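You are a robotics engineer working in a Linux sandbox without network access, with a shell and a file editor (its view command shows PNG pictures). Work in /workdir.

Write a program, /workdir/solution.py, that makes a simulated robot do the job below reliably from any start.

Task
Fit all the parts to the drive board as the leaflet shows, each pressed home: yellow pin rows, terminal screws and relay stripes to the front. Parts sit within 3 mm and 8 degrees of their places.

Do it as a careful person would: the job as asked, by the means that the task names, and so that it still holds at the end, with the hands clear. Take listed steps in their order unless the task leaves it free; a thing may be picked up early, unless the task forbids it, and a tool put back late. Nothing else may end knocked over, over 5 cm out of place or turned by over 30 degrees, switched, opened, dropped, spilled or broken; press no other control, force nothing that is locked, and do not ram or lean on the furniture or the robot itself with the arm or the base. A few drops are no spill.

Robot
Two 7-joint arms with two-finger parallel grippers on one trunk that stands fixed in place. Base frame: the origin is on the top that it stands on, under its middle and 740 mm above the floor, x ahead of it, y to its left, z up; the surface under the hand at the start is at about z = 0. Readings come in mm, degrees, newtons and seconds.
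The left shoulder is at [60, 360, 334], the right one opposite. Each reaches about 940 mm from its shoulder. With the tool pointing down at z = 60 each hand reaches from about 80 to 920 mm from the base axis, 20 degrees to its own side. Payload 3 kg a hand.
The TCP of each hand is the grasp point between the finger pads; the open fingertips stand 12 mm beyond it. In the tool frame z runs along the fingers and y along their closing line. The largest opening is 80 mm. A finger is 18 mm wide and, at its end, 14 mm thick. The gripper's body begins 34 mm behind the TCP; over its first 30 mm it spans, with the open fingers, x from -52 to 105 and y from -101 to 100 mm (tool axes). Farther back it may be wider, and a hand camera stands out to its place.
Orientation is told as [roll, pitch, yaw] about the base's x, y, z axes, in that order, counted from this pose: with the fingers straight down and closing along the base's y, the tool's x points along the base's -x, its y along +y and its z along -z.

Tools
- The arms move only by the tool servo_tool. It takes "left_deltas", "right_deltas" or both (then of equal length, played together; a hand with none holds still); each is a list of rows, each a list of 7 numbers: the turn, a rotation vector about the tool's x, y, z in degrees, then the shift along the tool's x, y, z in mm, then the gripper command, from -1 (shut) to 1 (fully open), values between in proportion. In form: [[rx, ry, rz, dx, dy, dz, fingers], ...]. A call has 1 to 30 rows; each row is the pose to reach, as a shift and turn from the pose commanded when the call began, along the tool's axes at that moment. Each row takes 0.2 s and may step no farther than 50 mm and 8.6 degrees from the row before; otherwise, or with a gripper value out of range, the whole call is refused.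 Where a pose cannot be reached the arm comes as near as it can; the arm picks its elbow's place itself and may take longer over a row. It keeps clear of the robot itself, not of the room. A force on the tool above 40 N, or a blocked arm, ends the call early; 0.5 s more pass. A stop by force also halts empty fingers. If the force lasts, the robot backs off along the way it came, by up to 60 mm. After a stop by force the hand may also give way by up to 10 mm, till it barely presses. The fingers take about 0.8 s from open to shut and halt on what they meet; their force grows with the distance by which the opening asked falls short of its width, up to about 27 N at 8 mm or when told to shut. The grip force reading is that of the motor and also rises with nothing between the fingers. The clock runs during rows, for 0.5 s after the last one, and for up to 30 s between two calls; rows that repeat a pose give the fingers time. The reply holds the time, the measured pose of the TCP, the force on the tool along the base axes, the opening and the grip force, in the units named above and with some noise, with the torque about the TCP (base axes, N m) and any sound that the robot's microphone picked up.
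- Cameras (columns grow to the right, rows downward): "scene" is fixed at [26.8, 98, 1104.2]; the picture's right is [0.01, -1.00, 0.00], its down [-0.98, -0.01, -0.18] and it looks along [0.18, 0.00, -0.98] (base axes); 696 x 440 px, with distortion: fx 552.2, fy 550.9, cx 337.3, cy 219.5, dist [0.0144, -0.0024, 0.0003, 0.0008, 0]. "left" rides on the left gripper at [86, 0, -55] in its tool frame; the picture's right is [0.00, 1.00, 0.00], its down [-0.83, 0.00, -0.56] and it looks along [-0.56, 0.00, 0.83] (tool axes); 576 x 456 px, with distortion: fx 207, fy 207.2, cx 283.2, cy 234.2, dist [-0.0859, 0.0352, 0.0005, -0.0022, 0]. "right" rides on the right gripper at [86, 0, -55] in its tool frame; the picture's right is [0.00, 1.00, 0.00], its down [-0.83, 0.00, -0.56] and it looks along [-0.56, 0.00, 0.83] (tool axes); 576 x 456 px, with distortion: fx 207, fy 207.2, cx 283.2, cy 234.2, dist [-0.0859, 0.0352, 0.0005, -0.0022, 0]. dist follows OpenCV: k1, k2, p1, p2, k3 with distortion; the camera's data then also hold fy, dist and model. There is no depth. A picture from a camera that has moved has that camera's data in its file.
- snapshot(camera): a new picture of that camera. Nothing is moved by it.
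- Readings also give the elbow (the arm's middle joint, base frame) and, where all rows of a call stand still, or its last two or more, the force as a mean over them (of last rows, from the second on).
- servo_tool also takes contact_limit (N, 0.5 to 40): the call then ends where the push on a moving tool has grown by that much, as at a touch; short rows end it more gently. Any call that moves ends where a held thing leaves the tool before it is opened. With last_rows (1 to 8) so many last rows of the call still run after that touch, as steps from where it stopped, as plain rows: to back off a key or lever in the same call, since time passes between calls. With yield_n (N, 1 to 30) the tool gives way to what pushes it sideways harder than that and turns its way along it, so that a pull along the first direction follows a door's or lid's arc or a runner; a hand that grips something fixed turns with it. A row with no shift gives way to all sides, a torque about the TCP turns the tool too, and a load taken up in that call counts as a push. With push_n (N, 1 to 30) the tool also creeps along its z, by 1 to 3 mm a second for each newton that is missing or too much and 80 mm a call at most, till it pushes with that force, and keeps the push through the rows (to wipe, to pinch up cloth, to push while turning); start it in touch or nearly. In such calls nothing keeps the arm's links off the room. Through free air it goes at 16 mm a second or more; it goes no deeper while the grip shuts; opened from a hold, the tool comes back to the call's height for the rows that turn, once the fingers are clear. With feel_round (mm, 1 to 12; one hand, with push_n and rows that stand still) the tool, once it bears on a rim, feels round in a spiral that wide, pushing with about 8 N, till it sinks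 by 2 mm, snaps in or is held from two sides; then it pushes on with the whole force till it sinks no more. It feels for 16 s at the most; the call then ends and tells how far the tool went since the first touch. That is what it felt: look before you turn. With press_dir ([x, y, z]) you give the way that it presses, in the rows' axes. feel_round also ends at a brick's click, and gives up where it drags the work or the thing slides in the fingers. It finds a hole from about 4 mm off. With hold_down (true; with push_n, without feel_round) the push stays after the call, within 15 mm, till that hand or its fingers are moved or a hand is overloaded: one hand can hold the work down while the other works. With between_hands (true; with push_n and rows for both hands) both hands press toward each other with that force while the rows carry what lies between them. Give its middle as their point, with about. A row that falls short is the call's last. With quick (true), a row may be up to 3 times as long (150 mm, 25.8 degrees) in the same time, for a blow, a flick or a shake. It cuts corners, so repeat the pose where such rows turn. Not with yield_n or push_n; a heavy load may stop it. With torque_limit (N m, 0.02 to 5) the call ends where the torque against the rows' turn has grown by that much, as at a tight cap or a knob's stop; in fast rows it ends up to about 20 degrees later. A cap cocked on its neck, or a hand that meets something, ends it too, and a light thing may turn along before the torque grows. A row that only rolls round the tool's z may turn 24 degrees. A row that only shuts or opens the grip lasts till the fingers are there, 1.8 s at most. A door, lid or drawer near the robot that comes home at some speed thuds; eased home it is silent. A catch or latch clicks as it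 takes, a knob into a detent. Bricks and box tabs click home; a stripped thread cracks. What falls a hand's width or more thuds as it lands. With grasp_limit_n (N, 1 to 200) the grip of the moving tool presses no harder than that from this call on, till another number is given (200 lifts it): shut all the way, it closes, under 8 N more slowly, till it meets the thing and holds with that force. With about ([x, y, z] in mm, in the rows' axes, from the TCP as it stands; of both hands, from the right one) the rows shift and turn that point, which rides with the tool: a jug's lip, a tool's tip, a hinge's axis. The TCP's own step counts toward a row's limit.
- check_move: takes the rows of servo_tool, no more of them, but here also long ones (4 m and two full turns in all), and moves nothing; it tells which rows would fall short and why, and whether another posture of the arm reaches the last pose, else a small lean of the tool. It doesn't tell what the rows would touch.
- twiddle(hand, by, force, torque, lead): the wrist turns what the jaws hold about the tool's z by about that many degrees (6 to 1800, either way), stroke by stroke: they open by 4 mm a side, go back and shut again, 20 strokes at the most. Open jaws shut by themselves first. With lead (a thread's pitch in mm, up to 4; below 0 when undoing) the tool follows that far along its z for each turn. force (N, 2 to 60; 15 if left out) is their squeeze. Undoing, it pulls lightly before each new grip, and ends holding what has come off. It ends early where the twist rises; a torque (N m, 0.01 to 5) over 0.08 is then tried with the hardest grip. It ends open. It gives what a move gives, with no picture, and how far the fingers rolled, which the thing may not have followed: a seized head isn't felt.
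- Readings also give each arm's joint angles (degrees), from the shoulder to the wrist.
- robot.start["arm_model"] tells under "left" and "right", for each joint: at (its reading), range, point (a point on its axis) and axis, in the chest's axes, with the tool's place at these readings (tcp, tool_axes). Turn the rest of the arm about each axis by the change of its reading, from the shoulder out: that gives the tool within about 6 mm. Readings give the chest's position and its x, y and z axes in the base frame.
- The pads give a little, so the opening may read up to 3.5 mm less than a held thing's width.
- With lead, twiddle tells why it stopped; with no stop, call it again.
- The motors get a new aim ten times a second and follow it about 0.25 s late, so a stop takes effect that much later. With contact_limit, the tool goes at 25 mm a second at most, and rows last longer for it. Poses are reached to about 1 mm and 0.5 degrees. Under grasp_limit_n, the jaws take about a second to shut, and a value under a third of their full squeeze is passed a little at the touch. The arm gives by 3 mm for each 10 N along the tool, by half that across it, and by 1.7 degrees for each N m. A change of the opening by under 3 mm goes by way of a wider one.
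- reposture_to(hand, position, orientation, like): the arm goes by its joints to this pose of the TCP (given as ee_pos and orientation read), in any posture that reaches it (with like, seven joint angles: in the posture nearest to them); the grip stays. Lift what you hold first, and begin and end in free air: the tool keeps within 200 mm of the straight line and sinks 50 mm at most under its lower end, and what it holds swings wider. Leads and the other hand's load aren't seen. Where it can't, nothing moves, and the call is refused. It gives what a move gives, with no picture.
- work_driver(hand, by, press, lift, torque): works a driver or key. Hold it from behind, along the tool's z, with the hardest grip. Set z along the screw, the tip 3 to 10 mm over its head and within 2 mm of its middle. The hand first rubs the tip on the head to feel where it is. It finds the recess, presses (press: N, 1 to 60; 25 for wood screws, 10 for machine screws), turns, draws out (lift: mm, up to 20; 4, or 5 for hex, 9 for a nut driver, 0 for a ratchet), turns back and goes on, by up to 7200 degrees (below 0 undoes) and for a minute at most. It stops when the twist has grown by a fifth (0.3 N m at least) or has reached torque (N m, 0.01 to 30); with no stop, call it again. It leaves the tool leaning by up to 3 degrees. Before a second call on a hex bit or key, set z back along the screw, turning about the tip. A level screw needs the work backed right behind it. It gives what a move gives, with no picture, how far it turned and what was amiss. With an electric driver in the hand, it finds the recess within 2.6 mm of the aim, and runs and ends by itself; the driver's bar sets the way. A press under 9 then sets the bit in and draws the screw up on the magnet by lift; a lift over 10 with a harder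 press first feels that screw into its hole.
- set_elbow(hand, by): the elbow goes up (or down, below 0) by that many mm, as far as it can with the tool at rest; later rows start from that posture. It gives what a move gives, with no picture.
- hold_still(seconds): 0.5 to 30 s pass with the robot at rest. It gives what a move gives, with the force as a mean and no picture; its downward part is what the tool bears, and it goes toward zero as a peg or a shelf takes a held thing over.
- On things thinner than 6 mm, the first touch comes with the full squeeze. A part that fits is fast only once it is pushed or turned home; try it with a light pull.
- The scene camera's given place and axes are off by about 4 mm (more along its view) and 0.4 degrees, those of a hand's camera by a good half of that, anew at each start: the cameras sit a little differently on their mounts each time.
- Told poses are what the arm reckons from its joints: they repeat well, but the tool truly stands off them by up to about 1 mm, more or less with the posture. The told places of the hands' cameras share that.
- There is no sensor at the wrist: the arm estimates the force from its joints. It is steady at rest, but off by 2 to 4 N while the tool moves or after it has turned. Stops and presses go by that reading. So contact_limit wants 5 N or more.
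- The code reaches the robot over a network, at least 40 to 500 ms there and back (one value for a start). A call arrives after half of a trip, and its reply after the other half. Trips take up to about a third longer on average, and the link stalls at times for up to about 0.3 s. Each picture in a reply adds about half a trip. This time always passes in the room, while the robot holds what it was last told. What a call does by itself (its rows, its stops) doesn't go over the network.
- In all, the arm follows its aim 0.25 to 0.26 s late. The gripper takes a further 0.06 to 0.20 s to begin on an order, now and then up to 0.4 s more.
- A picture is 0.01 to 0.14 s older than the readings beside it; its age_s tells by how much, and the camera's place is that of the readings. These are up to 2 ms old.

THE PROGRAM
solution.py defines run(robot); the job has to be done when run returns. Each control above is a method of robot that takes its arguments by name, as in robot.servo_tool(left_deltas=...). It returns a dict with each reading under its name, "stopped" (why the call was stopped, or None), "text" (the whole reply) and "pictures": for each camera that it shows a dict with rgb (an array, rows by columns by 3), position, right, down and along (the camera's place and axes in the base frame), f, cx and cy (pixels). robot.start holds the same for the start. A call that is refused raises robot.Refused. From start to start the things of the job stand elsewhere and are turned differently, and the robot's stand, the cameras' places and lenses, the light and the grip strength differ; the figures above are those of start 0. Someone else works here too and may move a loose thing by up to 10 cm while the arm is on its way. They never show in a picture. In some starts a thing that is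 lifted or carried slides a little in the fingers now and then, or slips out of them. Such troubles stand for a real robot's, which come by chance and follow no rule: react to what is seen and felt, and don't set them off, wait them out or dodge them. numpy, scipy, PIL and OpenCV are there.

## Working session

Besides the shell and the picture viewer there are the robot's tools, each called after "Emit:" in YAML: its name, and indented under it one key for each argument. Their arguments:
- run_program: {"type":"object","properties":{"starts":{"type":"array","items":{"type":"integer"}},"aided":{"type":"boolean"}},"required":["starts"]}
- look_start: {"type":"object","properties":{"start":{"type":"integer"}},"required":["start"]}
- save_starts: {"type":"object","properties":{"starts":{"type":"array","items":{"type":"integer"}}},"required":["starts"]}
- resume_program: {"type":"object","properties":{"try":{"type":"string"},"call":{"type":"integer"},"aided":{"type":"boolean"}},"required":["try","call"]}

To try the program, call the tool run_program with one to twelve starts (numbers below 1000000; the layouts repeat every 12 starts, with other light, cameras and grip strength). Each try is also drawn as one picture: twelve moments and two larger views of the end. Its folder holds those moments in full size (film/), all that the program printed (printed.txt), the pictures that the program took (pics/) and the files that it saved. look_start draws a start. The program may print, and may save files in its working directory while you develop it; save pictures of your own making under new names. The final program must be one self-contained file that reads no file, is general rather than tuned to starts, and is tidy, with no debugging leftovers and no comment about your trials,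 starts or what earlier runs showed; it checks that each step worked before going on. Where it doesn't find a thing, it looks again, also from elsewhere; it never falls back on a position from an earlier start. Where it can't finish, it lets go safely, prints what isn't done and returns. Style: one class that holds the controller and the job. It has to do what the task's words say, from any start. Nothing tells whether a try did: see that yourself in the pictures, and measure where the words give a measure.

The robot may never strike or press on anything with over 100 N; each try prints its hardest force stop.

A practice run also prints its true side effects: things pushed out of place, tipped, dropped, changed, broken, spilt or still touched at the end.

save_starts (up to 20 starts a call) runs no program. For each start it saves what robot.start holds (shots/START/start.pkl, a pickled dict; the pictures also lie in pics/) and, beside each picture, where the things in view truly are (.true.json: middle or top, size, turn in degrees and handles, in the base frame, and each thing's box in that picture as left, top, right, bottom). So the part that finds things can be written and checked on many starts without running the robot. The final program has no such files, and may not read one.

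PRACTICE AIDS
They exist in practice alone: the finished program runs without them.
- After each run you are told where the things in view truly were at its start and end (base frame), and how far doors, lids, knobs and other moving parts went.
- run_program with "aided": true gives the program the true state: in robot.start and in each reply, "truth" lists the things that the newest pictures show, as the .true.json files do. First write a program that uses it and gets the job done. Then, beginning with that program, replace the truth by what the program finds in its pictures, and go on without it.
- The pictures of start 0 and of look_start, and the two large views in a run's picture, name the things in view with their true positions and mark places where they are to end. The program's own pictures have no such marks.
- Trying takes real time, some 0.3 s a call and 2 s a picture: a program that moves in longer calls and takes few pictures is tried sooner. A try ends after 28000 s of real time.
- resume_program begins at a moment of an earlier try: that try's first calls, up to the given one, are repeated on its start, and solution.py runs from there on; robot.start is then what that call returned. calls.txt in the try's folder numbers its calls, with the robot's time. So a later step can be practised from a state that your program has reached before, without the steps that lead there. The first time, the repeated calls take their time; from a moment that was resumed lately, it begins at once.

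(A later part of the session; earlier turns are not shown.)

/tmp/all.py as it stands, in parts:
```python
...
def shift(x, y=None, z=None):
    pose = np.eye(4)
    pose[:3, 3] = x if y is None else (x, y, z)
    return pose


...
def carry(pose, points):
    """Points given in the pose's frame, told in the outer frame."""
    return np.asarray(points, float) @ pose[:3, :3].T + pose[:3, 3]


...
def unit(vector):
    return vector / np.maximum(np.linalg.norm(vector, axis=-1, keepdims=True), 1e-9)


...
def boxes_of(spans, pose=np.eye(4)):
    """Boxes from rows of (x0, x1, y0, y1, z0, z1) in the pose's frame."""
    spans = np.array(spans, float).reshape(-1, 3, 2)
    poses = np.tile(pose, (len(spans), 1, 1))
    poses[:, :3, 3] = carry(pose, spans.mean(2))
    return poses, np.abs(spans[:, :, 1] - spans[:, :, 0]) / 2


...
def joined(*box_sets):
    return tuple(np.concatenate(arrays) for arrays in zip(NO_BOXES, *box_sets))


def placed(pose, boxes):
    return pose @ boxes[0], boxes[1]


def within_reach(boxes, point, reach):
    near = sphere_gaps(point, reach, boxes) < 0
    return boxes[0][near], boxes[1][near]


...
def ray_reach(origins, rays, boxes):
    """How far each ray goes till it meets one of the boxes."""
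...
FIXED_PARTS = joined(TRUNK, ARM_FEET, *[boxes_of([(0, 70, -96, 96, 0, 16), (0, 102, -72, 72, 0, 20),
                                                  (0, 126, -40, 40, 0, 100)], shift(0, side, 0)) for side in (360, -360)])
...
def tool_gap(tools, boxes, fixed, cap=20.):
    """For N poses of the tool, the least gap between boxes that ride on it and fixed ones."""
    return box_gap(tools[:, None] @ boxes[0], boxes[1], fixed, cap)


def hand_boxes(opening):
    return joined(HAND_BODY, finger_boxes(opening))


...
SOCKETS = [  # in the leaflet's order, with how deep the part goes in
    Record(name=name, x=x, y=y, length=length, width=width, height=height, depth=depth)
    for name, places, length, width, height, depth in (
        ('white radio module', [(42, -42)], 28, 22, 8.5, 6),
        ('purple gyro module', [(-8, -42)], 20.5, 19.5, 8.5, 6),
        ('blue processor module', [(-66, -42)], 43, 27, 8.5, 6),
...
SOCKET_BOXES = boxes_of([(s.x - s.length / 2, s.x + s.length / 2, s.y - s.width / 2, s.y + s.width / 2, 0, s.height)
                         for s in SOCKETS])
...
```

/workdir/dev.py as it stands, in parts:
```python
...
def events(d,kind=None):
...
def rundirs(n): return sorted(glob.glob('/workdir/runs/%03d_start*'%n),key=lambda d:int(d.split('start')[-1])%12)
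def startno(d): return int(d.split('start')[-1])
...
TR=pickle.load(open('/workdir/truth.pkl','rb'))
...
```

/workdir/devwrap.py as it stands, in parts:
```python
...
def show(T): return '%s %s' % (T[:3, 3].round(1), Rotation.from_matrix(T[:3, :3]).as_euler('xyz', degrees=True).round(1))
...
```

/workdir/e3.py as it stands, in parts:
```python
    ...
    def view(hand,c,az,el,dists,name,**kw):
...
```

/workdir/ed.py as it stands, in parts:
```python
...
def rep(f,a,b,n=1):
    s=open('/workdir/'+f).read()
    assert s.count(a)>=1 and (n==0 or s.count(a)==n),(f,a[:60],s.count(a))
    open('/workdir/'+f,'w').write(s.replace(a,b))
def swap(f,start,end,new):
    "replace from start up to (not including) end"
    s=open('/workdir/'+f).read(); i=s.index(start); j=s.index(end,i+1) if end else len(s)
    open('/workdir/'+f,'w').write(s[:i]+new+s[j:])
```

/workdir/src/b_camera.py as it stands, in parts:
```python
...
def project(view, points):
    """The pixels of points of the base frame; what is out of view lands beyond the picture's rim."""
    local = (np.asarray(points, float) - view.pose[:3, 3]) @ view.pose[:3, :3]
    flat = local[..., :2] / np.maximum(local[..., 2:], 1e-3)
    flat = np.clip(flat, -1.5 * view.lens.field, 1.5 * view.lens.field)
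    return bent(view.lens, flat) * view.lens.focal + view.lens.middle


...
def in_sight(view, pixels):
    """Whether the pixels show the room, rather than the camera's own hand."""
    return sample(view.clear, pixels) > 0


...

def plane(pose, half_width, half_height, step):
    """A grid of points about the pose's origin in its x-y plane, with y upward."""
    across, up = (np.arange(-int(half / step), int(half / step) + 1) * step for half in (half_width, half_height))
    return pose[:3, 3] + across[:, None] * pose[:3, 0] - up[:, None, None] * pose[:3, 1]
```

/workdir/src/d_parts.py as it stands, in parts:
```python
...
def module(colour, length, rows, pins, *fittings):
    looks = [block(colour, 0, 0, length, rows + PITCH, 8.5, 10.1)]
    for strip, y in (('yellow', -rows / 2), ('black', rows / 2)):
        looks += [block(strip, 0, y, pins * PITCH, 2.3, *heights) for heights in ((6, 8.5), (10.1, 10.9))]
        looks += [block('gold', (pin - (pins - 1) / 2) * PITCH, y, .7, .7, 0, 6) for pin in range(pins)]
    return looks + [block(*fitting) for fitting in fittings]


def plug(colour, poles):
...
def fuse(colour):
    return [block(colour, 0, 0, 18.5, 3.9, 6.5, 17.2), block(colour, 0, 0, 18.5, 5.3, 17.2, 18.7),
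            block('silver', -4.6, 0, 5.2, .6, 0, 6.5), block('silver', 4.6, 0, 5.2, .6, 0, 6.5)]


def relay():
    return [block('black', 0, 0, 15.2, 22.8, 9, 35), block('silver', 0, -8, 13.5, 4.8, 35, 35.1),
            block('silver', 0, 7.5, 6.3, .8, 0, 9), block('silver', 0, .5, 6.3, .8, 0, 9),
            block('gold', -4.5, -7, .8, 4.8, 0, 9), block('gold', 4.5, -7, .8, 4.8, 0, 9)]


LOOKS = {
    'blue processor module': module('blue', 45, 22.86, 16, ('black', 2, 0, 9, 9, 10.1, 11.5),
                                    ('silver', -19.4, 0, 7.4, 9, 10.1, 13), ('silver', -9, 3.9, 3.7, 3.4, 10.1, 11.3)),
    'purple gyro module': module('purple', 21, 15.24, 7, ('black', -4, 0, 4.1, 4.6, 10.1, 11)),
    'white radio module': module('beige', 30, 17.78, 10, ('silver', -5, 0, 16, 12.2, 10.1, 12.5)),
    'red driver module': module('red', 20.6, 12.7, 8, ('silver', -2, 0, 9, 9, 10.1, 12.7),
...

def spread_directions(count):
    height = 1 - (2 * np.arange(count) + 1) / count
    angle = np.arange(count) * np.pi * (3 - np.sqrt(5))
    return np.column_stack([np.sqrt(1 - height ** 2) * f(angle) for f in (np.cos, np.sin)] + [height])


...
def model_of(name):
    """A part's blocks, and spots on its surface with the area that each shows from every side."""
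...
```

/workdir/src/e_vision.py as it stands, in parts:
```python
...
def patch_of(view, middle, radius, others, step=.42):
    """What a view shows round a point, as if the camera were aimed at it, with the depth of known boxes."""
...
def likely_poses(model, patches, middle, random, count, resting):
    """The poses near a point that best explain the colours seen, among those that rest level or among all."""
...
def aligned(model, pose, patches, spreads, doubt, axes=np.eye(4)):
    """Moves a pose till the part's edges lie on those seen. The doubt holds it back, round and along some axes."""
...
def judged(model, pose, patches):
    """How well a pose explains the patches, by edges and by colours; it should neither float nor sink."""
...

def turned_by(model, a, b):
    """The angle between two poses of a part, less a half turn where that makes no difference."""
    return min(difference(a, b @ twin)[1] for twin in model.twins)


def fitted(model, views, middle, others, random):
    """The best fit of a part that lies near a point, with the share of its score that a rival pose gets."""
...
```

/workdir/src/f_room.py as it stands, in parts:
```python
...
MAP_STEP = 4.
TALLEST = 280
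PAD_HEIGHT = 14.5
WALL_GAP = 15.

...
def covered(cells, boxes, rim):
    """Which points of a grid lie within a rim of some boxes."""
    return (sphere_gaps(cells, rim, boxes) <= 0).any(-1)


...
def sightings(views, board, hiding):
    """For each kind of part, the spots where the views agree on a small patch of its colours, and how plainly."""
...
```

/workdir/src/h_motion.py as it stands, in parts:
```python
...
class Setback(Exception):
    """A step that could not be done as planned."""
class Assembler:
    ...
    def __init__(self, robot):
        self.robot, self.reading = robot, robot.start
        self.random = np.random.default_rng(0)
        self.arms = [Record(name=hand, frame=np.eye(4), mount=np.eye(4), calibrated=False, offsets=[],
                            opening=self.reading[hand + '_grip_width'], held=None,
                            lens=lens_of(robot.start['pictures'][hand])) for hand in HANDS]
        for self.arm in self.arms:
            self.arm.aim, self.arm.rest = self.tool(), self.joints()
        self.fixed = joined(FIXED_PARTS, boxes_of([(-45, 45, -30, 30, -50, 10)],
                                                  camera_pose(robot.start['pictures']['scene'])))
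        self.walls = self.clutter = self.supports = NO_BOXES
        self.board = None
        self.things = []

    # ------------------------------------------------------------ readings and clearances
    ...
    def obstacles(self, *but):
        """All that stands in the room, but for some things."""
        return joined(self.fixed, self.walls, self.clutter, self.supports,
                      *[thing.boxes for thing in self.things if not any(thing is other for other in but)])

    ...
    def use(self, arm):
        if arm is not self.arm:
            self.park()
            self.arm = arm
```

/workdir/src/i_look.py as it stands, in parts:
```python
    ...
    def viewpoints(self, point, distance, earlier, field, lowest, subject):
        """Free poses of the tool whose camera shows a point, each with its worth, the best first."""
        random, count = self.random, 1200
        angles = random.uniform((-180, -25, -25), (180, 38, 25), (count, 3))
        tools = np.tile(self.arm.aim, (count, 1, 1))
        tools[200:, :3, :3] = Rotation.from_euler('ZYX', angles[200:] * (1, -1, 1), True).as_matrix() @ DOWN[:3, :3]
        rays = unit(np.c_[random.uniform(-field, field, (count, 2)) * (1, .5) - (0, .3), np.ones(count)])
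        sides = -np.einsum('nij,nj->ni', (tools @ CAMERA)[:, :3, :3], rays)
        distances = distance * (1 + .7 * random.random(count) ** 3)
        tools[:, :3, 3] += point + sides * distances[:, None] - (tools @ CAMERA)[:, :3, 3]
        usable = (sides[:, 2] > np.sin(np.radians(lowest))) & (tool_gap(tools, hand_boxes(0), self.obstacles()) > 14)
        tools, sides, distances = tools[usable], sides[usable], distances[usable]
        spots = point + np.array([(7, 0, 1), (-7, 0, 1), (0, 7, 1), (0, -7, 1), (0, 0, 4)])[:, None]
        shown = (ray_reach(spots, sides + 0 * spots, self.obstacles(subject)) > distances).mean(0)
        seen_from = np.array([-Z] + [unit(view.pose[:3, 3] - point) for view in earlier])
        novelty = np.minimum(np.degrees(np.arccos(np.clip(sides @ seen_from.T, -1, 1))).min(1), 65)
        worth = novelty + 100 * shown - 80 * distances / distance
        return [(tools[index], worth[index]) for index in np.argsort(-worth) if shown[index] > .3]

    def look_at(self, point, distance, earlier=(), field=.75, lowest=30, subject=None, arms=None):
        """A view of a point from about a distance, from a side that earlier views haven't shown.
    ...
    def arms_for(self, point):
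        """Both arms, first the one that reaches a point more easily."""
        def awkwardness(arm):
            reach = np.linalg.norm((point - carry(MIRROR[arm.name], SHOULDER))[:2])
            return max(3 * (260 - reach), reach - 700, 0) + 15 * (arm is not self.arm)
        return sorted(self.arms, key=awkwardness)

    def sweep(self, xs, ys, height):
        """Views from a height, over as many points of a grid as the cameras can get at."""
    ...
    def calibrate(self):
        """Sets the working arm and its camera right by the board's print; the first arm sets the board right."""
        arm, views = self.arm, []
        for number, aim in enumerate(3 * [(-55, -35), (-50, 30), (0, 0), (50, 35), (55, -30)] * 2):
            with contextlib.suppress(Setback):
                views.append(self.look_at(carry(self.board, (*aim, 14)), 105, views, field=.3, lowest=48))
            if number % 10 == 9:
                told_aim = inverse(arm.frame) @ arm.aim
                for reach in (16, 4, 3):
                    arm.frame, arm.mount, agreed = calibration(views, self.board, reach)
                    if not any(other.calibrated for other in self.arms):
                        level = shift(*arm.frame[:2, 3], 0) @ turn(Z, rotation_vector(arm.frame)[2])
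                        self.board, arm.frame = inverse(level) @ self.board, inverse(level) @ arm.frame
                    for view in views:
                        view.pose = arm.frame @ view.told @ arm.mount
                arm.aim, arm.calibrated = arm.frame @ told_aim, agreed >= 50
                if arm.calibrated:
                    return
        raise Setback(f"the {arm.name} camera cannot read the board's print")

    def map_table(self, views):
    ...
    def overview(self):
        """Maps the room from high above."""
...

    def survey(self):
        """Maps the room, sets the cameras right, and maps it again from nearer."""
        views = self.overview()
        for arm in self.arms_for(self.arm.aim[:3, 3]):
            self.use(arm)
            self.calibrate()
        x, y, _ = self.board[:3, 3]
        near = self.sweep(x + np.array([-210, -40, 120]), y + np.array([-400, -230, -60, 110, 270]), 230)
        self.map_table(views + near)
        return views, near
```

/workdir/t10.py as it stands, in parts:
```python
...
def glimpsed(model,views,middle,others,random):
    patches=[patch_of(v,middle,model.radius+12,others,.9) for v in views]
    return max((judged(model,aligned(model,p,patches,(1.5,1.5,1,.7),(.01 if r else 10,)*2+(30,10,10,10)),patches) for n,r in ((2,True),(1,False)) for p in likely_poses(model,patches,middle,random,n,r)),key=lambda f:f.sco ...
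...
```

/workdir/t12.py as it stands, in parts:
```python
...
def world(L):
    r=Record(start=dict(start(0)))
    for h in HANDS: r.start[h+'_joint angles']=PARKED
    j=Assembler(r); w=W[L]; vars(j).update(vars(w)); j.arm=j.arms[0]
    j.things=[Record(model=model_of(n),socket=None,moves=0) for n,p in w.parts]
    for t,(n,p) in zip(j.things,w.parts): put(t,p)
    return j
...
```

```bash
cd /workdir && cat dev.py mock.py e9.py && head -c 1500 truthlit.py && cat t12.py t13.py ed.py
```

```text
import os; os.environ["OMP_NUM_THREADS"]=os.environ["OPENBLAS_NUM_THREADS"]="1"
import glob,pickle,time,sys,json,os
_s=''.join(open(_f).read() for _f in sorted(glob.glob('/workdir/src/*.py'))); open('/tmp/all.py','w').write(_s); exec(compile(_s,'/tmp/all.py','exec'))
from show import *
np.set_printoptions(suppress=True,precision=2,linewidth=200,legacy="1.25")
_L={}
def mkview(p):
    k=(p['f'],p['cx'],p['cy'])
    if k not in _L:
        _L[k]=lens_of(p); _L[k].clear=clear_of_hand(_L[k],80) if p['f']==207 else np.ones(p['rgb'].shape[:2],np.uint8)
    return Record(rgb=p['rgb'],pose=camera_pose(p),told=camera_pose(p),lens=_L[k],clear=_L[k].clear)
def start(s): return pickle.load(open(f'/workdir/shots/{s}/start.pkl','rb'))
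def closeup(v,c,half=20,n=256,up=Z):
    "virtual pinhole view aimed at c"
    c=np.array(c,float); d=unit(c-v.pose[:3,3]); r=unit(np.cross(d,up)); u=np.cross(d,r)
    g=np.linspace(-half,half,n)
    return cv2.remap(v.rgb,project(v,c+g[None,:,None]*r+g[:,None,None]*u).astype(np.float32),None,cv2.INTER_CUBIC)
def loadv(f):
    r=pickle.load(open(f,'rb')); cam=list(r['pictures'])[0]; v=mkview(r['pictures'][cam]); v.r=r; v.hand=cam; v.name=os.path.basename(f)[:-4]
    if cam!='scene':
        v.clear=clearc(round(r['last'][cam+'_grip_width']))
        v.tool=shift(np.array(r['last'][cam+'_ee_pos'])); v.tool[:3,:3]=Rotation.from_euler('xyz',r['last'][cam+'_orientation'],degrees=True).as_matrix(); v.tool=v.tool@DOWN
    return v
def views(pat): return [loadv(f) for f in sorted(glob.glob(pat+'.pkl'))]
def calviews(pat,sub):
    V=views(pat+sub); c=pickle.load(open(pat+'.cal','rb'))
    for v in V: v.pose=c['poses'].get(v.name,shift(-c['b'])@v.pose@c['mount'])
    return V
def ortho(V,o,ex,ey,u0,u1,v0,v1,S,tick=5,gamma=.6,fingers=True):
    us=np.arange(u0,u1,S); vs=np.arange(v1,v0,-S)
    P=np.array(o)+us[None,:,None]*np.array(ex)+vs[:,None,None]*np.array(ey)
    acc=0;W=1e-9
    for v in V:
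        px=project(v,P); res=np.minimum(np.linalg.norm(np.gradient(px,axis=0),axis=-1),np.linalg.norm(np.gradient(px,axis=1),axis=-1))/S
        w=(inside(v,px,2)&~(fingers&(px[...,1]>285)&(abs(px[...,0]-283)>70))&(px[...,1]<405))*res**3
        acc=acc+cv2.remap(v.rgb,px.astype(np.float32),None,cv2.INTER_CUBIC)*w[...,None]; W=W+w[...,None]
    im=(255*(acc/W/255)**gamma).astype(np.uint8)
    for u in np.arange(np.ceil(u0/tick)*tick,u1,tick):
        x=int(round((u-u0)/S)); big=abs(u/tick)%(4 if tick==5 else 5)<.01; im[:10 if big else 5,x:x+1]=(255,255,0); im[-5:,x:x+1]=(255,255,0)
        if big: cv2.putText(im,'%g'%u,(x-8,22),0,.4,(255,255,0)); im[::8,x:x+1]=(255,0,255)
    for w in np.arange(np.ceil(v0/tick)*tick,v1,tick):
        y=int(round((v1-w)/S)); big=abs(w/tick)%(4 if tick==5 else 5)<.01; im[y:y+1,:10 if big else 5]=(255,255,0); im[y:y+1,-5:]=(255,255,0)
        if big: cv2.putText(im,'%g'%w,(12,y+4),0,.4,(255,255,0)); im[y:y+1,::8]=(255,0,255)
    return im
def sheet(name,items,n=300,cols=6):
    ims=[]
    for pat,sub,half in items:
        for v in calviews('runs/008_start'+pat,sub):
            im=closeup(v,v.r['thing']['centre'],half,n).astype(float); im=(255*np.clip(im/np.percentile(im,99.5),0,1)**.7).astype(np.uint8); cv2.putText(im,v.name[-8:],(2,14),0,.5,(255,255,0)); ims.append(im)
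    save(name,grid(ims,cols))
def overlay(model,pose,patch,k=3,n=None):
    im=patch.rgb.astype(float); im=(255*np.clip(im/max(np.percentile(im,99.5),1),0,1)**.7).astype(np.uint8); im=cv2.resize(im,None,fx=k,fy=k,interpolation=cv2.INTER_CUBIC)
    N=len(im); p=Record(pose=patch.pose,half=(N-1)/2,focal=patch.focal*k); r,c=(np.indices((N,N))-p.half)/p.focal; p.rays=np.array([c,r,1+0*r],np.float32)
    f=cast(p,pose,model.low,model.high,cv2.resize(patch.depth,(N,N),interpolation=cv2.INTER_NEAREST)+np.float32(1.5))
    e=(f!=np.roll(f,1,0))|(f!=np.roll(f,1,1)); im[e]=im[e]*.4+np.array([0,153,153]); 
    return cv2.resize(im,(n,n),interpolation=cv2.INTER_AREA) if n else im
SETS=[('12/right',4),('12/right',8),('12/right',9),('12/right',11),('12/right',12),('12/right',0),('3/left',1),('3/left',2),('3/right',5),('3/right',14),('6/left',1),('6/left',0)]
def yt(P): return np.degrees([np.arctan2(P[1,0],P[0,0]),np.arccos(np.clip(P[2,2],-1,1))])
@functools.cache
def clearc(w): return clear_of_hand([l for k,l in _L.items() if k[0]==207][0],w)
def stack(V,P):
    I=[];M=[]
    for v in V:
        px=project(v,P); I.append(sample(v.rgb,px)); M.append(in_sight(v,px))
    return np.array(I),np.array(M)

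WALL=[550,550,550,550,800,650,750,700,750,650,650,650]
def loadall(f):
    out=[]; f=open(f,'rb')
    while True:
        try: out.append(pickle.load(f))
        except Exception: return out
def events(d,kind=None):
    "events of a run folder, views restored"
    st=pickle.load(open(d+'/tape.pk','rb'))[3]
    lens={h:lens_of(dict(st['pictures'][h],rgb=np.zeros((456,576,3)))) for h in HANDS}
    files=picfiles(d)
    def fat(x):
        if isinstance(x,dict) and 'view' in x: return Record(number=x['view'],hand=x['hand'],pose=x['pose'],told=x['told'],clear=cv2.imdecode(x['clear'],0),lens=lens[x['hand']],rgb=np.ascontiguousarray(cv2.imread(files.get(x['view'],d+'/pics/000_%s.png'%x['hand']))[...,::-1]))
        if isinstance(x,dict) and 'model' in x: return model_of(x['model'])
        if isinstance(x,Record): return Record(**{k:fat(v) for k,v in vars(x).items()})
        if isinstance(x,(list,tuple)): return type(x)(fat(v) for v in x)
        return x
    return [fat(e) for e in loadall(d+'/events.pk') if kind is None or e.kind==kind]
def wire(v,B,k=2,im=None,col=(255,0,255)):
    if im is None: im=cv2.resize((255*(v.rgb/255)**.6).astype(np.uint8),None,fx=k,fy=k,interpolation=cv2.INTER_CUBIC)
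    for P,h in zip(*B):
        C=carry(P,CORNERS*h)
        for i in range(8):
            for j in range(i):
                if abs(CORNERS[i]-CORNERS[j]).sum()==2:
                    px=project(v,np.linspace(C[i],C[j],int(np.linalg.norm(C[i]-C[j])/1.5)+12)); px=((px[inside(v,px)]+.5)*k).astype(int); im[px[:,1],px[:,0]]=col
    return im
def rundirs(n): return sorted(glob.glob('/workdir/runs/%03d_start*'%n),key=lambda d:int(d.split('start')[-1])%12)
def startno(d): return int(d.split('start')[-1])
def picfiles(d):
    F=sorted(glob.glob(d+'/pics/*.png'),key=lambda f:int(os.path.basename(f).split('_')[0])); N=[n for n,name,kw,r in loadall(d+'/tape.pk') if name=='snapshot']
    return dict(zip(N,F[len(F)-len(N):]))
TR=pickle.load(open('/workdir/truth.pkl','rb'))
def topx(P): return np.stack([(1000-P[...,1])/4,(920-P[...,0])/4],-1)
def drawb(im,B,col=None):
    for P,h in zip(*B):
        top=P[2,3]+h[2]; c=col or tuple(int(x) for x in cv2.applyColorMap(np.uint8([[min(255,top*.85)]]),cv2.COLORMAP_JET)[0,0,::-1])
        cv2.polylines(im,[cv2.convexHull(topx(carry(P,CORNERS*h)).round().astype(np.int32))],True,c)
def toolof(r,h):
    T=shift(np.array(r[h+'_ee_pos'])); T[:3,:3]=Rotation.from_euler('xyz',r[h+'_orientation'],degrees=True).as_matrix(); return T@DOWN
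import sys,os
os.makedirs('/tmp/mock',exist_ok=True)
from dev import start
src=open('/workdir/solution.py').read(); os.chdir('/tmp/mock'); exec(compile(src,'/workdir/solution.py','exec'))
class Mock:
    class Refused(Exception): pass
    def __init__(s,n):
        s.start=start(n); s.r=dict(s.start); s.q={h:np.array(s.r[h+'_joint angles']) for h in HANDS}; s.r['stopped']=None; s.r.pop('arm_model')
    def upd(s,h):
        T=arm_shape(h,s.q[h])[0][0]; s.r=dict(s.r,pictures={}); s.r[h+'_joint angles']=s.q[h].tolist(); s.r[h+'_ee_pos']=T[:3,3].round(1).tolist(); s.r[h+'_orientation']=Rotation.from_matrix((T@DOWN)[:3,:3]).as_euler('xyz',degrees=True).round(1).tolist(); return s.r
    def servo_tool(s,**kw):
        h='left' if 'left_deltas' in kw else 'right'; rows=np.array(kw[h+'_deltas']); T=arm_shape(h,s.q[h])[0][0]
        s.q[h]=followed(h,s.q[h][None],np.array([T@nudge(r) for r in rows]))[0][0,-1]; s.r[h+'_grip_width']=(rows[-1,6]+1)*40; return s.upd(h)
    def reposture_to(s,hand,like,**kw): s.q[hand]=np.array(like); return s.upd(hand)
    def snapshot(s,camera):
        C=arm_shape(camera,s.q[camera])[0][0]@CAMERA
        return dict(pictures={camera:dict(s.start['pictures'][camera],position=C[:3,3],right=C[:3,0],down=C[:3,1],along=C[:3,2])})
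if __name__=='__main__':
    _w=[550,550,550,550,800,650,750,700,750,650,650,650][int(sys.argv[1])%12]; find_walls=lambda v:boxes_of([(-900,1500,-1500,1500,-200,0),(730-50*(_w in(700,800)),1500,-1500,1500,0,2000),(-900,1500,_w,1500,0,2000)])
    run(Mock(int(sys.argv[1]))); print(open('log.txt').read())
def run(robot):
    j = Dev(robot); j.walls=find_walls(0)
    for j.arm in j.arms: j.park()
    j.things = true_things(4); left = list(j.things)
    for t in left:
        log('PART', t.truth); views = []
        for k in range(3):
            try:
                views.append(j.look_at(np.maximum(t.middle,(-999,-999,4)), 85, views, subject=t,arms=j.arms))
            except Setback: pass
TR={0: [{'name': 'blue processor module', 'centre': [225.0, 228.0, 20.0], 'size': [46.0, 25.0, 13.0], 'yaw': -19.0, 'tilt': 5, 'foot_top_z': [11.0, 29.0]}, {'name': 'purple gyro module', 'centre': [417.0, 501.0, 5.0], 'size': [21.0, 18.0, 10.0], 'yaw': 83.0, 'tilt': 0, 'foot_top_z': [0.0, 10.0]}, {'name': 'white radio module', 'centre': [194.0, 424.0, 6.0], 'size': [30.0, 20.0, 13.0], 'yaw': -70.0, 'tilt': 0, 'foot_top_z': [0.0, 13.0]}, {'name': 'red driver module', 'centre': [445.0, 360.0, 11.0], 'size': [21.0, 15.0, 22.0], 'yaw': 20.0, 'tilt': 0, 'foot_top_z': [0.0, 22.0]}, {'name': 'green terminal plug', 'centre': [214.0, 157.0, 6.0], 'size': [15.0, 12.0, 20.0], 'yaw': 84.0, 'tilt': 90, 'foot_top_z': [0.0, 13.0]}, {'name': 'red driver module', 'centre': [442.0, 452.0, 11.0], 'size': [21.0, 15.0, 22.0], 'yaw': -9.0, 'tilt': 0, 'foot_top_z': [0.0, 22.0]}, {'name': 'green terminal plug', 'centre': [256.0, -167.0, 10.0], 'size': [15.0, 12.0, 20.0], 'yaw': -68.0, 'tilt': 0, 'foot_top_z': [0.0, 20.0]}, {'name': 'red driver module', 'centre': [418.0, 19.0, 11.0], 'size': [21.0, 15.0, 22.0],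 'yaw': 131.0, 'tilt': 0, 'foot_top_z': [0.0, 22.0]}, {'name': 'green terminal plug', 'centre': [149.0, 106.0, 10.0], 'size': [15.0, 12.0, 20.0], 'yaw': 160.0, 'tilt': 0, 'foot_top_z': [0.0, 20.0]}, {'name': 'orange terminal plug', 'centre': [185.0, -167.0, 10.0], 'size': [10.0, 12.0, 20.0], 'yaw': 58.0, 'tilt': 0, 'foot_top_z': [0.0, 20.0]}, {'name': 'black relay', 'centre': [428.0, -66.0, 23.from dev import *
from multiprocessing import Pool
W=pickle.load(open('worlds.pkl','rb'))
W[3].parts.append(('purple gyro module',shift(315,333,11)@turn(Z,55)@turn(X,180)))
def world(L):
    r=Record(start=dict(start(0)))
    for h in HANDS: r.start[h+'_joint angles']=PARKED
    j=Assembler(r); w=W[L]; vars(j).update(vars(w)); j.arm=j.arms[0]
    j.things=[Record(model=model_of(n),socket=None,moves=0) for n,p in w.parts]
    for t,(n,p) in zip(j.things,w.parts): put(t,p)
    return j
def put(t,p): t.pose=p; t.boxes=placed(p,t.model.boxes); t.middle=carry(p,t.model.middle); t.examined=True
def tilt(T): return np.degrees(np.arccos(min(1,-T[2,2])))*np.sign(T[2,0])
def desc(p):
    g=p.start.grasps; i=p.index; G=g.poses[i]
    return '%s %s c%.1f w%.1f [%.0f %.1f s%.0f]>[%.0f %.1f s%.0f]'%(p.arm.name[0],'xyz'[np.abs(G[:3,1]).argmax()],p.cost,g.weakness[i],*[x for s in (p.start,p.goal) for x in (tilt(s.pose@G),s.costs[i],s.strains[p.arm.name,g.way[i]])])+(' skew%d'%p.start.skew if p.start.skew else '')+('' if p.goal.in_socket else ' @%s t%.0f'%(p.goal.pose[:3,3].round().astype(int),yt(p.goal.pose)[1]))
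def job(L):
    j=world(L); out=[]; T=time.time()
    for s in SOCKETS:
        t=next(t for t in j.things if t.model.name==s.name and not t.socket); o='L%d %s %s t%.0f'%(L,s.name[:10],t.middle.round().astype(int),yt(t.pose)[1]); t0=time.time(); c=0
        for k in range(4):
            try: p=j.plan(t,s)
            except Setback as e: o+=' FAIL'; c=99; break
            o+=' | '+desc(p); put(t,p.goal.pose); t.moves+=1; j.arm=p.arm; c+=p.cost
            if p.goal.in_socket: break
        put(t,j.home(s)); t.socket=s
        if c>float(sys.argv[1]): out.append(o+' %.0fs'%(time.time()-t0))
    print('\n'.join(out),'total %.0f'%(time.time()-T),flush=True)
if __name__=='__main__': Pool(2).map(job,eval(sys.argv[2]),1)
from t12 import *
def why(L,xy,show=12):
    j=world(L); t=min(j.things,key=lambda t:np.hypot(*(t.middle[:2]-xy)))
    for s in SOCKETS:
        if s.name==t.model.name: break
        u=next(u for u in j.things if u.model.name==s.name and not u.socket); put(u,j.home(s)); u.socket=s
    S=site_of(t.model,t.pose,j.obstacles(t)); g=S.grasps; idx=np.flatnonzero(np.isfinite(S.costs)); t0=time.time()
    for k in range(0,len(idx),500): check_room(S,idx[k:k+500])
    ok=np.flatnonzero(np.isfinite(S.costs)); ok=ok[np.argsort((S.costs+g.weakness)[ok])]; ok=ok[np.sort(np.unique(g.way[ok],return_index=True)[1])]
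    print('L',L,t.model.name,t.middle,yt(t.pose),len(idx),'ways',len(ok),time.time()-t0); rows=[]
    for i in ok:
        T=approach(S,i)[1]; o=[]
        for a in j.arms:
            q=postures(a.name,T)
            if len(q):
                e=np.minimum(j.slack(a,q),joint_room(q).min(1)); k=e.argmax(); tl,c=arm_shape(a.name,q[k]); o.append((a.name[0],e[k].round(),'own',own_gap(tl,c)[0].round(),'jr',joint_room(q[k]).min().round(),j.arm_cost(S,a,i)))
        rows.append((-max([x[1] for x in o],default=-99),'xyz'[np.abs(g.poses[i][:3,1]).argmax()],tilt(T).round(),g.weakness[i].round(1),S.costs[i].round(1),o))
    for r in sorted(rows)[:show]: print('  ',*r[1:])
if __name__=='__main__':
  for a in eval(sys.argv[1]): why(*a)
import sys
def rep(f,a,b,n=1):
    s=open('/workdir/'+f).read()
    assert s.count(a)>=1 and (n==0 or s.count(a)==n),(f,a[:60],s.count(a))
    open('/workdir/'+f,'w').write(s.replace(a,b))
def swap(f,start,end,new):
    "replace from start up to (not including) end"
    s=open('/workdir/'+f).read(); i=s.index(start); j=s.index(end,i+1) if end else len(s)
    open('/workdir/'+f,'w').write(s[:i]+new+s[j:])
```

View /workdir/start0/pics/000_scene.png

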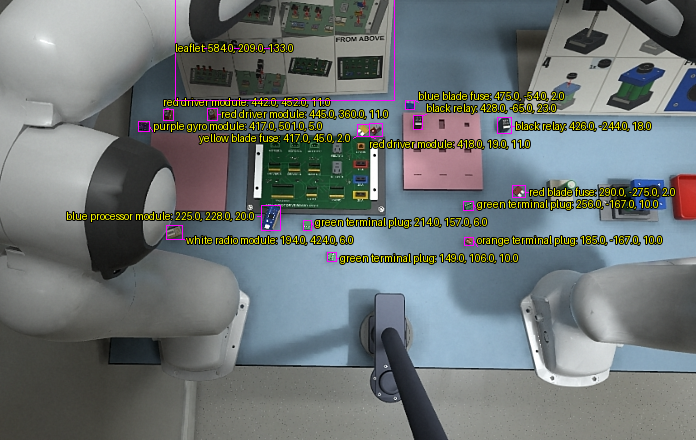

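```bash
cd /workdir && cat > a.py <<'EOF'
from ed import *
swap('src/d_parts.py','LOOKS = {','def spread_directions','''LOOKS = {  # those that are easiest to tell come first
    'green terminal plug': plug('green', 3),
    'blue processor module': module('blue', 45, 22.86, 16, ('black', 2, 0, 9, 9, 10.1, 11.5),
                                    ('silver', -19.4, 0, 7.4, 9, 10.1, 13), ('silver', -9, 3.9, 3.7, 3.4, 10.1, 11.3)),
    'purple gyro module': module('purple', 21, 15.24, 7, ('black', -4, 0, 4.1, 4.6, 10.1, 11)),
    'blue blade fuse': fuse('blue'), 'yellow blade fuse': fuse('yellow'), 'orange terminal plug': plug('orange', 2),
    'white radio module': module('beige', 30, 17.78, 10, ('silver', -5, 0, 16, 12.2, 10.1, 12.5)),
    'red blade fuse': fuse('red'), 'black relay': relay(),
    'red driver module': module('red', 20.6, 12.7, 8, ('silver', -2, 0, 9, 9, 10.1, 12.7),
                                *[('silver', 2 * fin - 2, 0, 1, 9, 12.7, 22.3) for fin in range(-2, 3)],
                                ('silver', 7.2, 0, 2.7, 2.7, 10.1, 11.4))}


''')
rep('src/e_vision.py','def turned_by(','''def glimpsed(model, views, middle, others, random):
    """A rough fit of a part that far views show near a point, with its quality."""
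    patches = [patch_of(view, middle, model.radius + 12, others, .9) for view in views]
    poses = [aligned(model, pose, patches, (1.5, 1.5, 1, .7), (.01 if resting else 10,) * 2 + (30, 10, 10, 10))
             for resting in (True, False) for pose in likely_poses(model, patches, middle, random, 1 + resting, resting)]
    best = max((judged(model, pose, patches) for pose in poses), key=lambda fit: fit.score)
    best.quality, best.middle = best.score / model.shown.sum(1).mean(), carry(best.pose, model.middle)
    return best


def turned_by(''')
rep('src/b_camera.py','def plane(','''def nearest_views(views, point, hiding):
    """The nearest few of the views that show a point."""
    eyes = np.array([view.pose[:3, 3] for view in views])
    distances, spots = np.linalg.norm(eyes - point, axis=1), plane(shift(point), 12, 12, 12)
    open_ = ray_reach(eyes, unit(point - eyes), hiding) > distances - 12
    return [views[k] for k in np.argsort(distances) if open_[k] and in_sight(views[k], project(views[k], spots)).all()][:4]


def plane(''')
rep('src/h_motion.py',"        self.things = []\n","        self.things, self.mistakes, self.lost_at = [], [], {}\n")
rep('src/i_look.py','''        usable = (sides[:, 2] > np.sin(np.radians(lowest))) & (tool_gap(tools, hand_boxes(0), self.obstacles()) > 14)
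        tools, sides, distances = tools[usable], sides[usable], distances[usable]
''','''        gaps = tool_gap(tools, hand_boxes(0), self.obstacles(), 40)
        usable = (sides[:, 2] > np.sin(np.radians(lowest))) & (gaps > 14)
        tools, sides, distances, gaps = tools[usable], sides[usable], distances[usable], gaps[usable]
''')
rep('src/i_look.py',"worth = novelty + 100 * shown - 80","worth = novelty + 100 * shown + gaps / 2 - 80")
rep('src/i_look.py',"carry(self.board, (*aim, 14)), 105,","carry(self.board, (*aim, 24)), 98,")
swap('src/i_look.py','    def survey(self):',None,'''    def survey(self):
        """Maps the room, sets the cameras right, and maps it again from nearer, with the parts."""
        views = self.overview()
        self.clutter = joined(self.clutter, boxes_of([(100, 1500, -1500, 1500, 0, PARTS_HEIGHT)]))
        for arm in self.arms_for(self.arm.aim[:3, 3]):
            self.use(arm)
            self.calibrate()
        near = self.sweep_table()
        self.map_table(views + near)
        self.take_stock(near)

    def sweep_table(self, offset=0):
        x, y = self.board[:2, 3] + offset
        return self.sweep(x + np.array([-210, -40, 120]), y + np.array([-400, -230, -60, 110, 270]), 230)

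    # ------------------------------------------------------------ keeping track of the parts

    def note(self, thing, pose, examined=False):
        """Notes where a thing is; till it is examined, it is given a wider berth."""
        poses, halves = placed(pose, thing.model.boxes)
        thing.pose, thing.middle, thing.examined = pose, carry(pose, thing.model.middle), examined
        thing.boxes = poses, halves + (0 if examined else 5)

    def forget(self, thing, point):
        self.things = [other for other in self.things if other is not thing]
        self.lost_at[thing.model.name] = point

    def ground(self, point):
        return within_reach(joined(self.walls, self.supports, FIXED_PARTS), point, 60)

    def take_stock(self, views):
        """Notes those of the missing parts that some views show."""
        hiding, sockets = joined(self.fixed, self.clutter), placed(self.board, SOCKET_BOXES)

        def taken(point, things):
            return any(np.linalg.norm((point - thing.middle)[:2]) < thing.model.radius for thing in things)

        def doubt(name, point):
            return (1.5 * covered(point, sockets, 10)
                    + sum(kind == name and np.linalg.norm((point - spot)[:2]) < 20 for kind, spot in self.mistakes))

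        for name, (points, plainness) in sightings(views, self.board, hiding).items():
            wanted = sum(socket.name == name for socket in SOCKETS) - sum(t.model.name == name for t in self.things)
            fits = []
            for point in points[np.argsort([doubt(name, point) for point in points] - plainness)][:24]:
                if sum(fit.quality > 2.5 for fit in fits) >= wanted:
                    break
                showing = nearest_views(views, point, joined(hiding, self.walls, self.supports))
                if showing and not taken(point, self.things):
                    fit = glimpsed(model_of(name), showing, point, self.ground(point), self.random)
                    fit.quality -= doubt(name, fit.middle)
                    if fit.quality > 1 and not taken(fit.middle, self.things + fits):
                        fits.append(fit)
            for fit in sorted(fits, key=lambda fit: -fit.quality)[:wanted]:
                self.things.append(Record(model=fit.model, socket=None, moves=0, setbacks=0))
                self.note(self.things[-1], fit.pose)

    def loose(self, name):
        """The parts of a kind that aren't fitted yet. If none is known, it looks for one, near by and then all over."""
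        for number in range(3):
            things = [thing for thing in self.things if thing.model.name == name and not thing.socket]
            if name in self.lost_at:
                x, y, _ = self.lost_at.pop(name)
                self.take_stock(self.sweep((x - 70, x + 50), (y - 70, y + 70), 190))
            elif things:
                return things
            elif number < 2:
                self.take_stock(self.sweep_table(self.random.uniform(-40, 40, 2)))
        raise Setback(f'no {name} is to be seen')

    def examine(self, thing):
        """Finds a thing's pose from close by."""
        views, middle = [], thing.middle
        for count in (3, 5):
            while len(views) < count:
                point = np.maximum(middle, (-np.inf, -np.inf, 4))
                views.append(self.look_at(point, 85, views, subject=thing, arms=self.arms))
            fit = fitted(thing.model, views[-4:], middle, self.ground(middle), self.random)
            moved, middle = np.linalg.norm(carry(fit.pose, fit.model.middle) - middle), carry(fit.pose, fit.model.middle)
            if fit.edges + fit.colour < .6 or (fit.edges + fit.colour > 1.2 and fit.rival < .85 and moved < 7):
                break
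        if fit.edges + fit.colour < 1:
            self.mistakes.append((thing.model.name, thing.middle))
            self.forget(thing, thing.middle)
            raise Setback(f'the {thing.model.name} is not where it was seen')
        self.note(thing, fit.pose, examined=True)
''')
rep('src/f_room.py','TALLEST = 280\n','TALLEST = 280\nPARTS_HEIGHT = 44\n')
EOF
python3 a.py; cat > a.py <<'EOF'
from dev import *
print(sorted([(t['foot_top_z'][1],L,t['name']) for L in TR for t in TR[L] if t['name'] in LOOKS])[-8:])
EOF
python3 a.py; cat t7.py t11.py; tail -c 900 truthlit.py
```

```text
[(40.0, 9, 'black relay'), (40.0, 10, 'black relay'), (40.0, 11, 'black relay'), (41.0, 1, 'black relay'), (41.0, 3, 'black relay'), (41.0, 5, 'black relay'), (41.0, 8, 'black relay'), (41.0, 11, 'black relay')]
from dev import *
from multiprocessing import Pool
def cases(d):
    for e in events(d,'part'):
        t=e.truth
        if len(e.views)<2 or not any(np.abs(np.subtract(u['centre'],t['centre'])).max()<2.5 for u in e.now): continue
        e.truth=min(e.now,key=lambda u:np.abs(np.subtract(u['centre'],t['centre'])).max()); yield e
def near(B,p,r): 
    k=sphere_gaps(np.array(p,float),0,B)<r; return B[0][k],B[1][k]
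def err(m,P,t):
    y,tl=yt(P); per=180 if 'fuse' in m.name else 360
    return carry(P,m.middle)-t['centre'],(y-t['yaw']+per/2)%per-per/2,tl-t['tilt']
def room(d):
    w=WALL[startno(d)%12]; return boxes_of([(-900,1500,-1500,w-15,-200,0),(-900,1500,w+4,1500,-200,2000)])
def job(d):
    R=np.random.default_rng(0); out=[]
    for i,e in enumerate(cases(d)):
        t=e.truth; m=model_of(t['name']); c=np.array(t['centre'])+R.normal(size=3)*1.5; t0=time.time()
        B=near(joined(room(d),e.supports),c,60)
        f=fitted(m,e.views[:3],c,B,R)
        out.append((startno(d),i,t,[(f.pose,f.score,f.edges,f.colour,f.rival)],time.time()-t0))
    return out
if __name__=='__main__':
    O=sum(Pool(2).map(job,rundirs(15)),[]); pickle.dump(O,open('fits.pkl','wb'))
    bad=0
    for s,i,t,F,dt in O:
        m=model_of(t['name']); E=[err(m,f[0],t) for f in F]; ok=[np.abs(e[0]).max()<2 and abs(e[1])<5 and abs(e[2])<7 for e in E]
        if not ok[0]: bad+=1; print(s,i,t['name'][:12],t['centre'],t['tilt'],E[0][0].round(1),'y%.0f t%.0f'%E[0][1:],['%.0f%s'%(f[1],'*'*int(o)) for f,o in zip(F,ok)])
    print(len(O),bad,np.mean([o[-1] for o in O]))
# builds worlds.pkl: mapped rooms + true part poses for the 12 layouts
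from dev import *
from multiprocessing import Pool
def job(d):
    e=events(d,'survey')[0]; L=startno(d)%12; V=e.high+e.near
    w=Record(board=e.board,walls=find_walls(V),pads=find_pads(V)); w.supports=joined(w.pads,placed(e.board,joined(BOARD_BOXES,SOCKET_BOXES))); walls=tuple(a[1:] for a in w.walls)
    w.clutter=find_clutter(V,joined(FIXED_PARTS,walls,w.supports)); w.bare=find_bare(V,w.pads,joined(FIXED_PARTS,walls,w.supports,w.clutter))
    F=[(t,f[0][0]) for s,i,t,f,dt in pickle.load(open('fits.pkl','rb')) if s%12==L]; w.parts=[]
    for t in TR[L]:
        if t['name'] not in LOOKS: continue
        m=model_of(t['name']); f=[p for u,p in F if u['name']==t['name'] and np.abs(np.subtract(u['centre'],t['centre'])).max()<3]
        if t['tilt']<2 or (not f and t['tilt']==87): p=shift(np.array(t['centre']))@turn(Z,t['yaw'])@turn(X,86.3*(t['tilt']>2))@shift(-m.middle)
        elif f: p=f[0].copy()
        else: print('no pose',L,t); continue
        b=carry(p,m.corners)[...,2].min()
        for g in (0,14.5):
            if abs(b-g)<1.6: p[2,3]+=g-b
        w.parts.append((t['name'],p))
    return w
W=Pool(2).map(job,rundirs(15)); pickle.dump(W,open('worlds.pkl','wb')); ims=[]
for w in W:
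    im=np.zeros((261,451,3),np.uint8); drawb(im,joined(w.walls,w.supports,w.clutter,FIXED_PARTS,*[placed(p,model_of(n).boxes) for n,p in w.parts]))
    for lv,c in zip(w.bare,(200,(255,0,255))):
        q=topx(lv).round().astype(int); im[q[:,1],q[:,0]]=c
    ims.append(im)
save('a',grid(ims,3))
{'name': 'yellow blade fuse', 'centre': [201.0, -148.0, 2.0], 'size': [19.0, 5.0, 19.0], 'yaw': 162.0, 'tilt': 87, 'foot_top_z': [-1.0, 5.0]}, {'name': 'white radio module', 'centre': [145.0, 521.0, 6.0], 'size': [30.0, 20.0, 13.0], 'yaw': -163.0, 'tilt': 0, 'foot_top_z': [0.0, 13.0]}, {'name': 'purple gyro module', 'centre': [139.0, 478.0, 5.0], 'size': [21.0, 18.0, 10.0], 'yaw': 131.0, 'tilt': 0, 'foot_top_z': [0.0, 10.0]}]}
def layout_of(robot):
    return max(TR,key=lambda L:sum(np.abs(np.subtract(a['centre'],b['centre'])).max()<4 for a in TR[L] for b in robot.start['truth']))
def true_things(L):
    out=[]
    for t in TR[L]:
        s=np.array(t['size'])/2
        if t['tilt']>20: s[:2]=s.max()*1.2
        out.append(Record(middle=np.array(t['centre']),truth=t,boxes=boxes_of([(-s[0],s[0],-s[1],s[1],0,t['foot_top_z'][1])],shift(*t['centre'][:2],0)@turn(Z,t['yaw']))))
    return out
```

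```bash
cd /workdir && cat > t14.py <<'EOF'
# offline take_stock test
from t12 import *
def job(d):
    L=startno(d)%12; j=world(L); j.things=[]; e=events(d,'survey')[0]; t0=time.time(); j.take_stock(e.near); o=[]
    for t in j.things:
        u=min((u for u in TR[L] if u['name']==t.model.name),key=lambda u:np.linalg.norm(t.middle-u['centre'])); dd=np.linalg.norm(t.middle-u['centre'])
        if dd>5: o.append((t.model.name,t.middle.round(),u['centre']))
    print(L,len(j.things),'%.0fs'%(time.time()-t0),o,flush=True)
Pool(2).map(job,rundirs(15),1)
EOF
python3 t14.py
```

```text
0 15 17s [('black relay', array([ 425., -244.,   10.]), [426.0, -244.0, 18.0]), ('red driver module', array([ 428., -117.,    8.]), [418.0, 19.0, 11.0])]
1 15 25s [('black relay', array([373., -25.,   7.]), [390.0, 7.0, 24.0]), ('red driver module', array([327., -58.,   6.]), [455.0, 416.0, 11.0])]
2 15 23s [('red driver module', array([382., -79.,   8.]), [440.0, 379.0, 8.0])]
3 14 25s [('black relay', array([392.,  11.,  13.]), [392.0, 12.0, 24.0])]
4 15 15s []
5 15 26s [('black relay', array([342., 108.,   8.]), [342.0, 102.0, 24.0]), ('red driver module', array([339.,   5.,   8.]), [447.0, 417.0, 11.0])]
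6 15 25s [('green terminal plug', array([387., 114.,  -2.]), [401.0, 217.0, 16.0]), ('red blade fuse', array([289.,  43.,   6.]), [383.0, 115.0, 2.0]), ('red driver module', array([294.,  94.,   7.]), [395.0, 469.0, 17.0])]
7 15 14s [('blue blade fuse', array([202., 154.,   8.]), [198.0, 148.0, 8.0]), ('white radio module', array([184., 658.,  11.]), [185.0, 658.0, 6.0])]
8 15 27s [('purple gyro module', array([197., 419.,  10.]), [197.0, 419.0, 5.0]), ('black relay', array([358., 203.,  15.]), [358.0, 201.0, 24.0])]
9 15 22s [('purple gyro module', array([261., 603.,  15.]), [260.0, 606.0, 5.0]), ('red driver module', array([323., -75.,   8.]), [334.0, 397.0, 11.0])]
10 15 20s [('green terminal plug', array([116.,  93.,  -3.]), [270.0, 106.0, 16.0]), ('yellow blade fuse', array([361., 598.,   7.]), [118.0, 95.0, 2.0]), ('red driver module', array([374.,  30.,   7.]), [440.0, 246.0, 11.0])]
11 14 38s [('green terminal plug', array([ 202., -146.,   -1.]), [205.0, -67.0, 10.0]), ('purple gyro module', array([144., 479.,  13.]), [139.0, 478.0, 5.0]), ('yellow blade fuse', array([328., 608.,  10.]), [201.0, -148.0, 2.0]), ('black relay', array([663., 502.,  36.]), [381.0, 110.0, 24.0])]
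```

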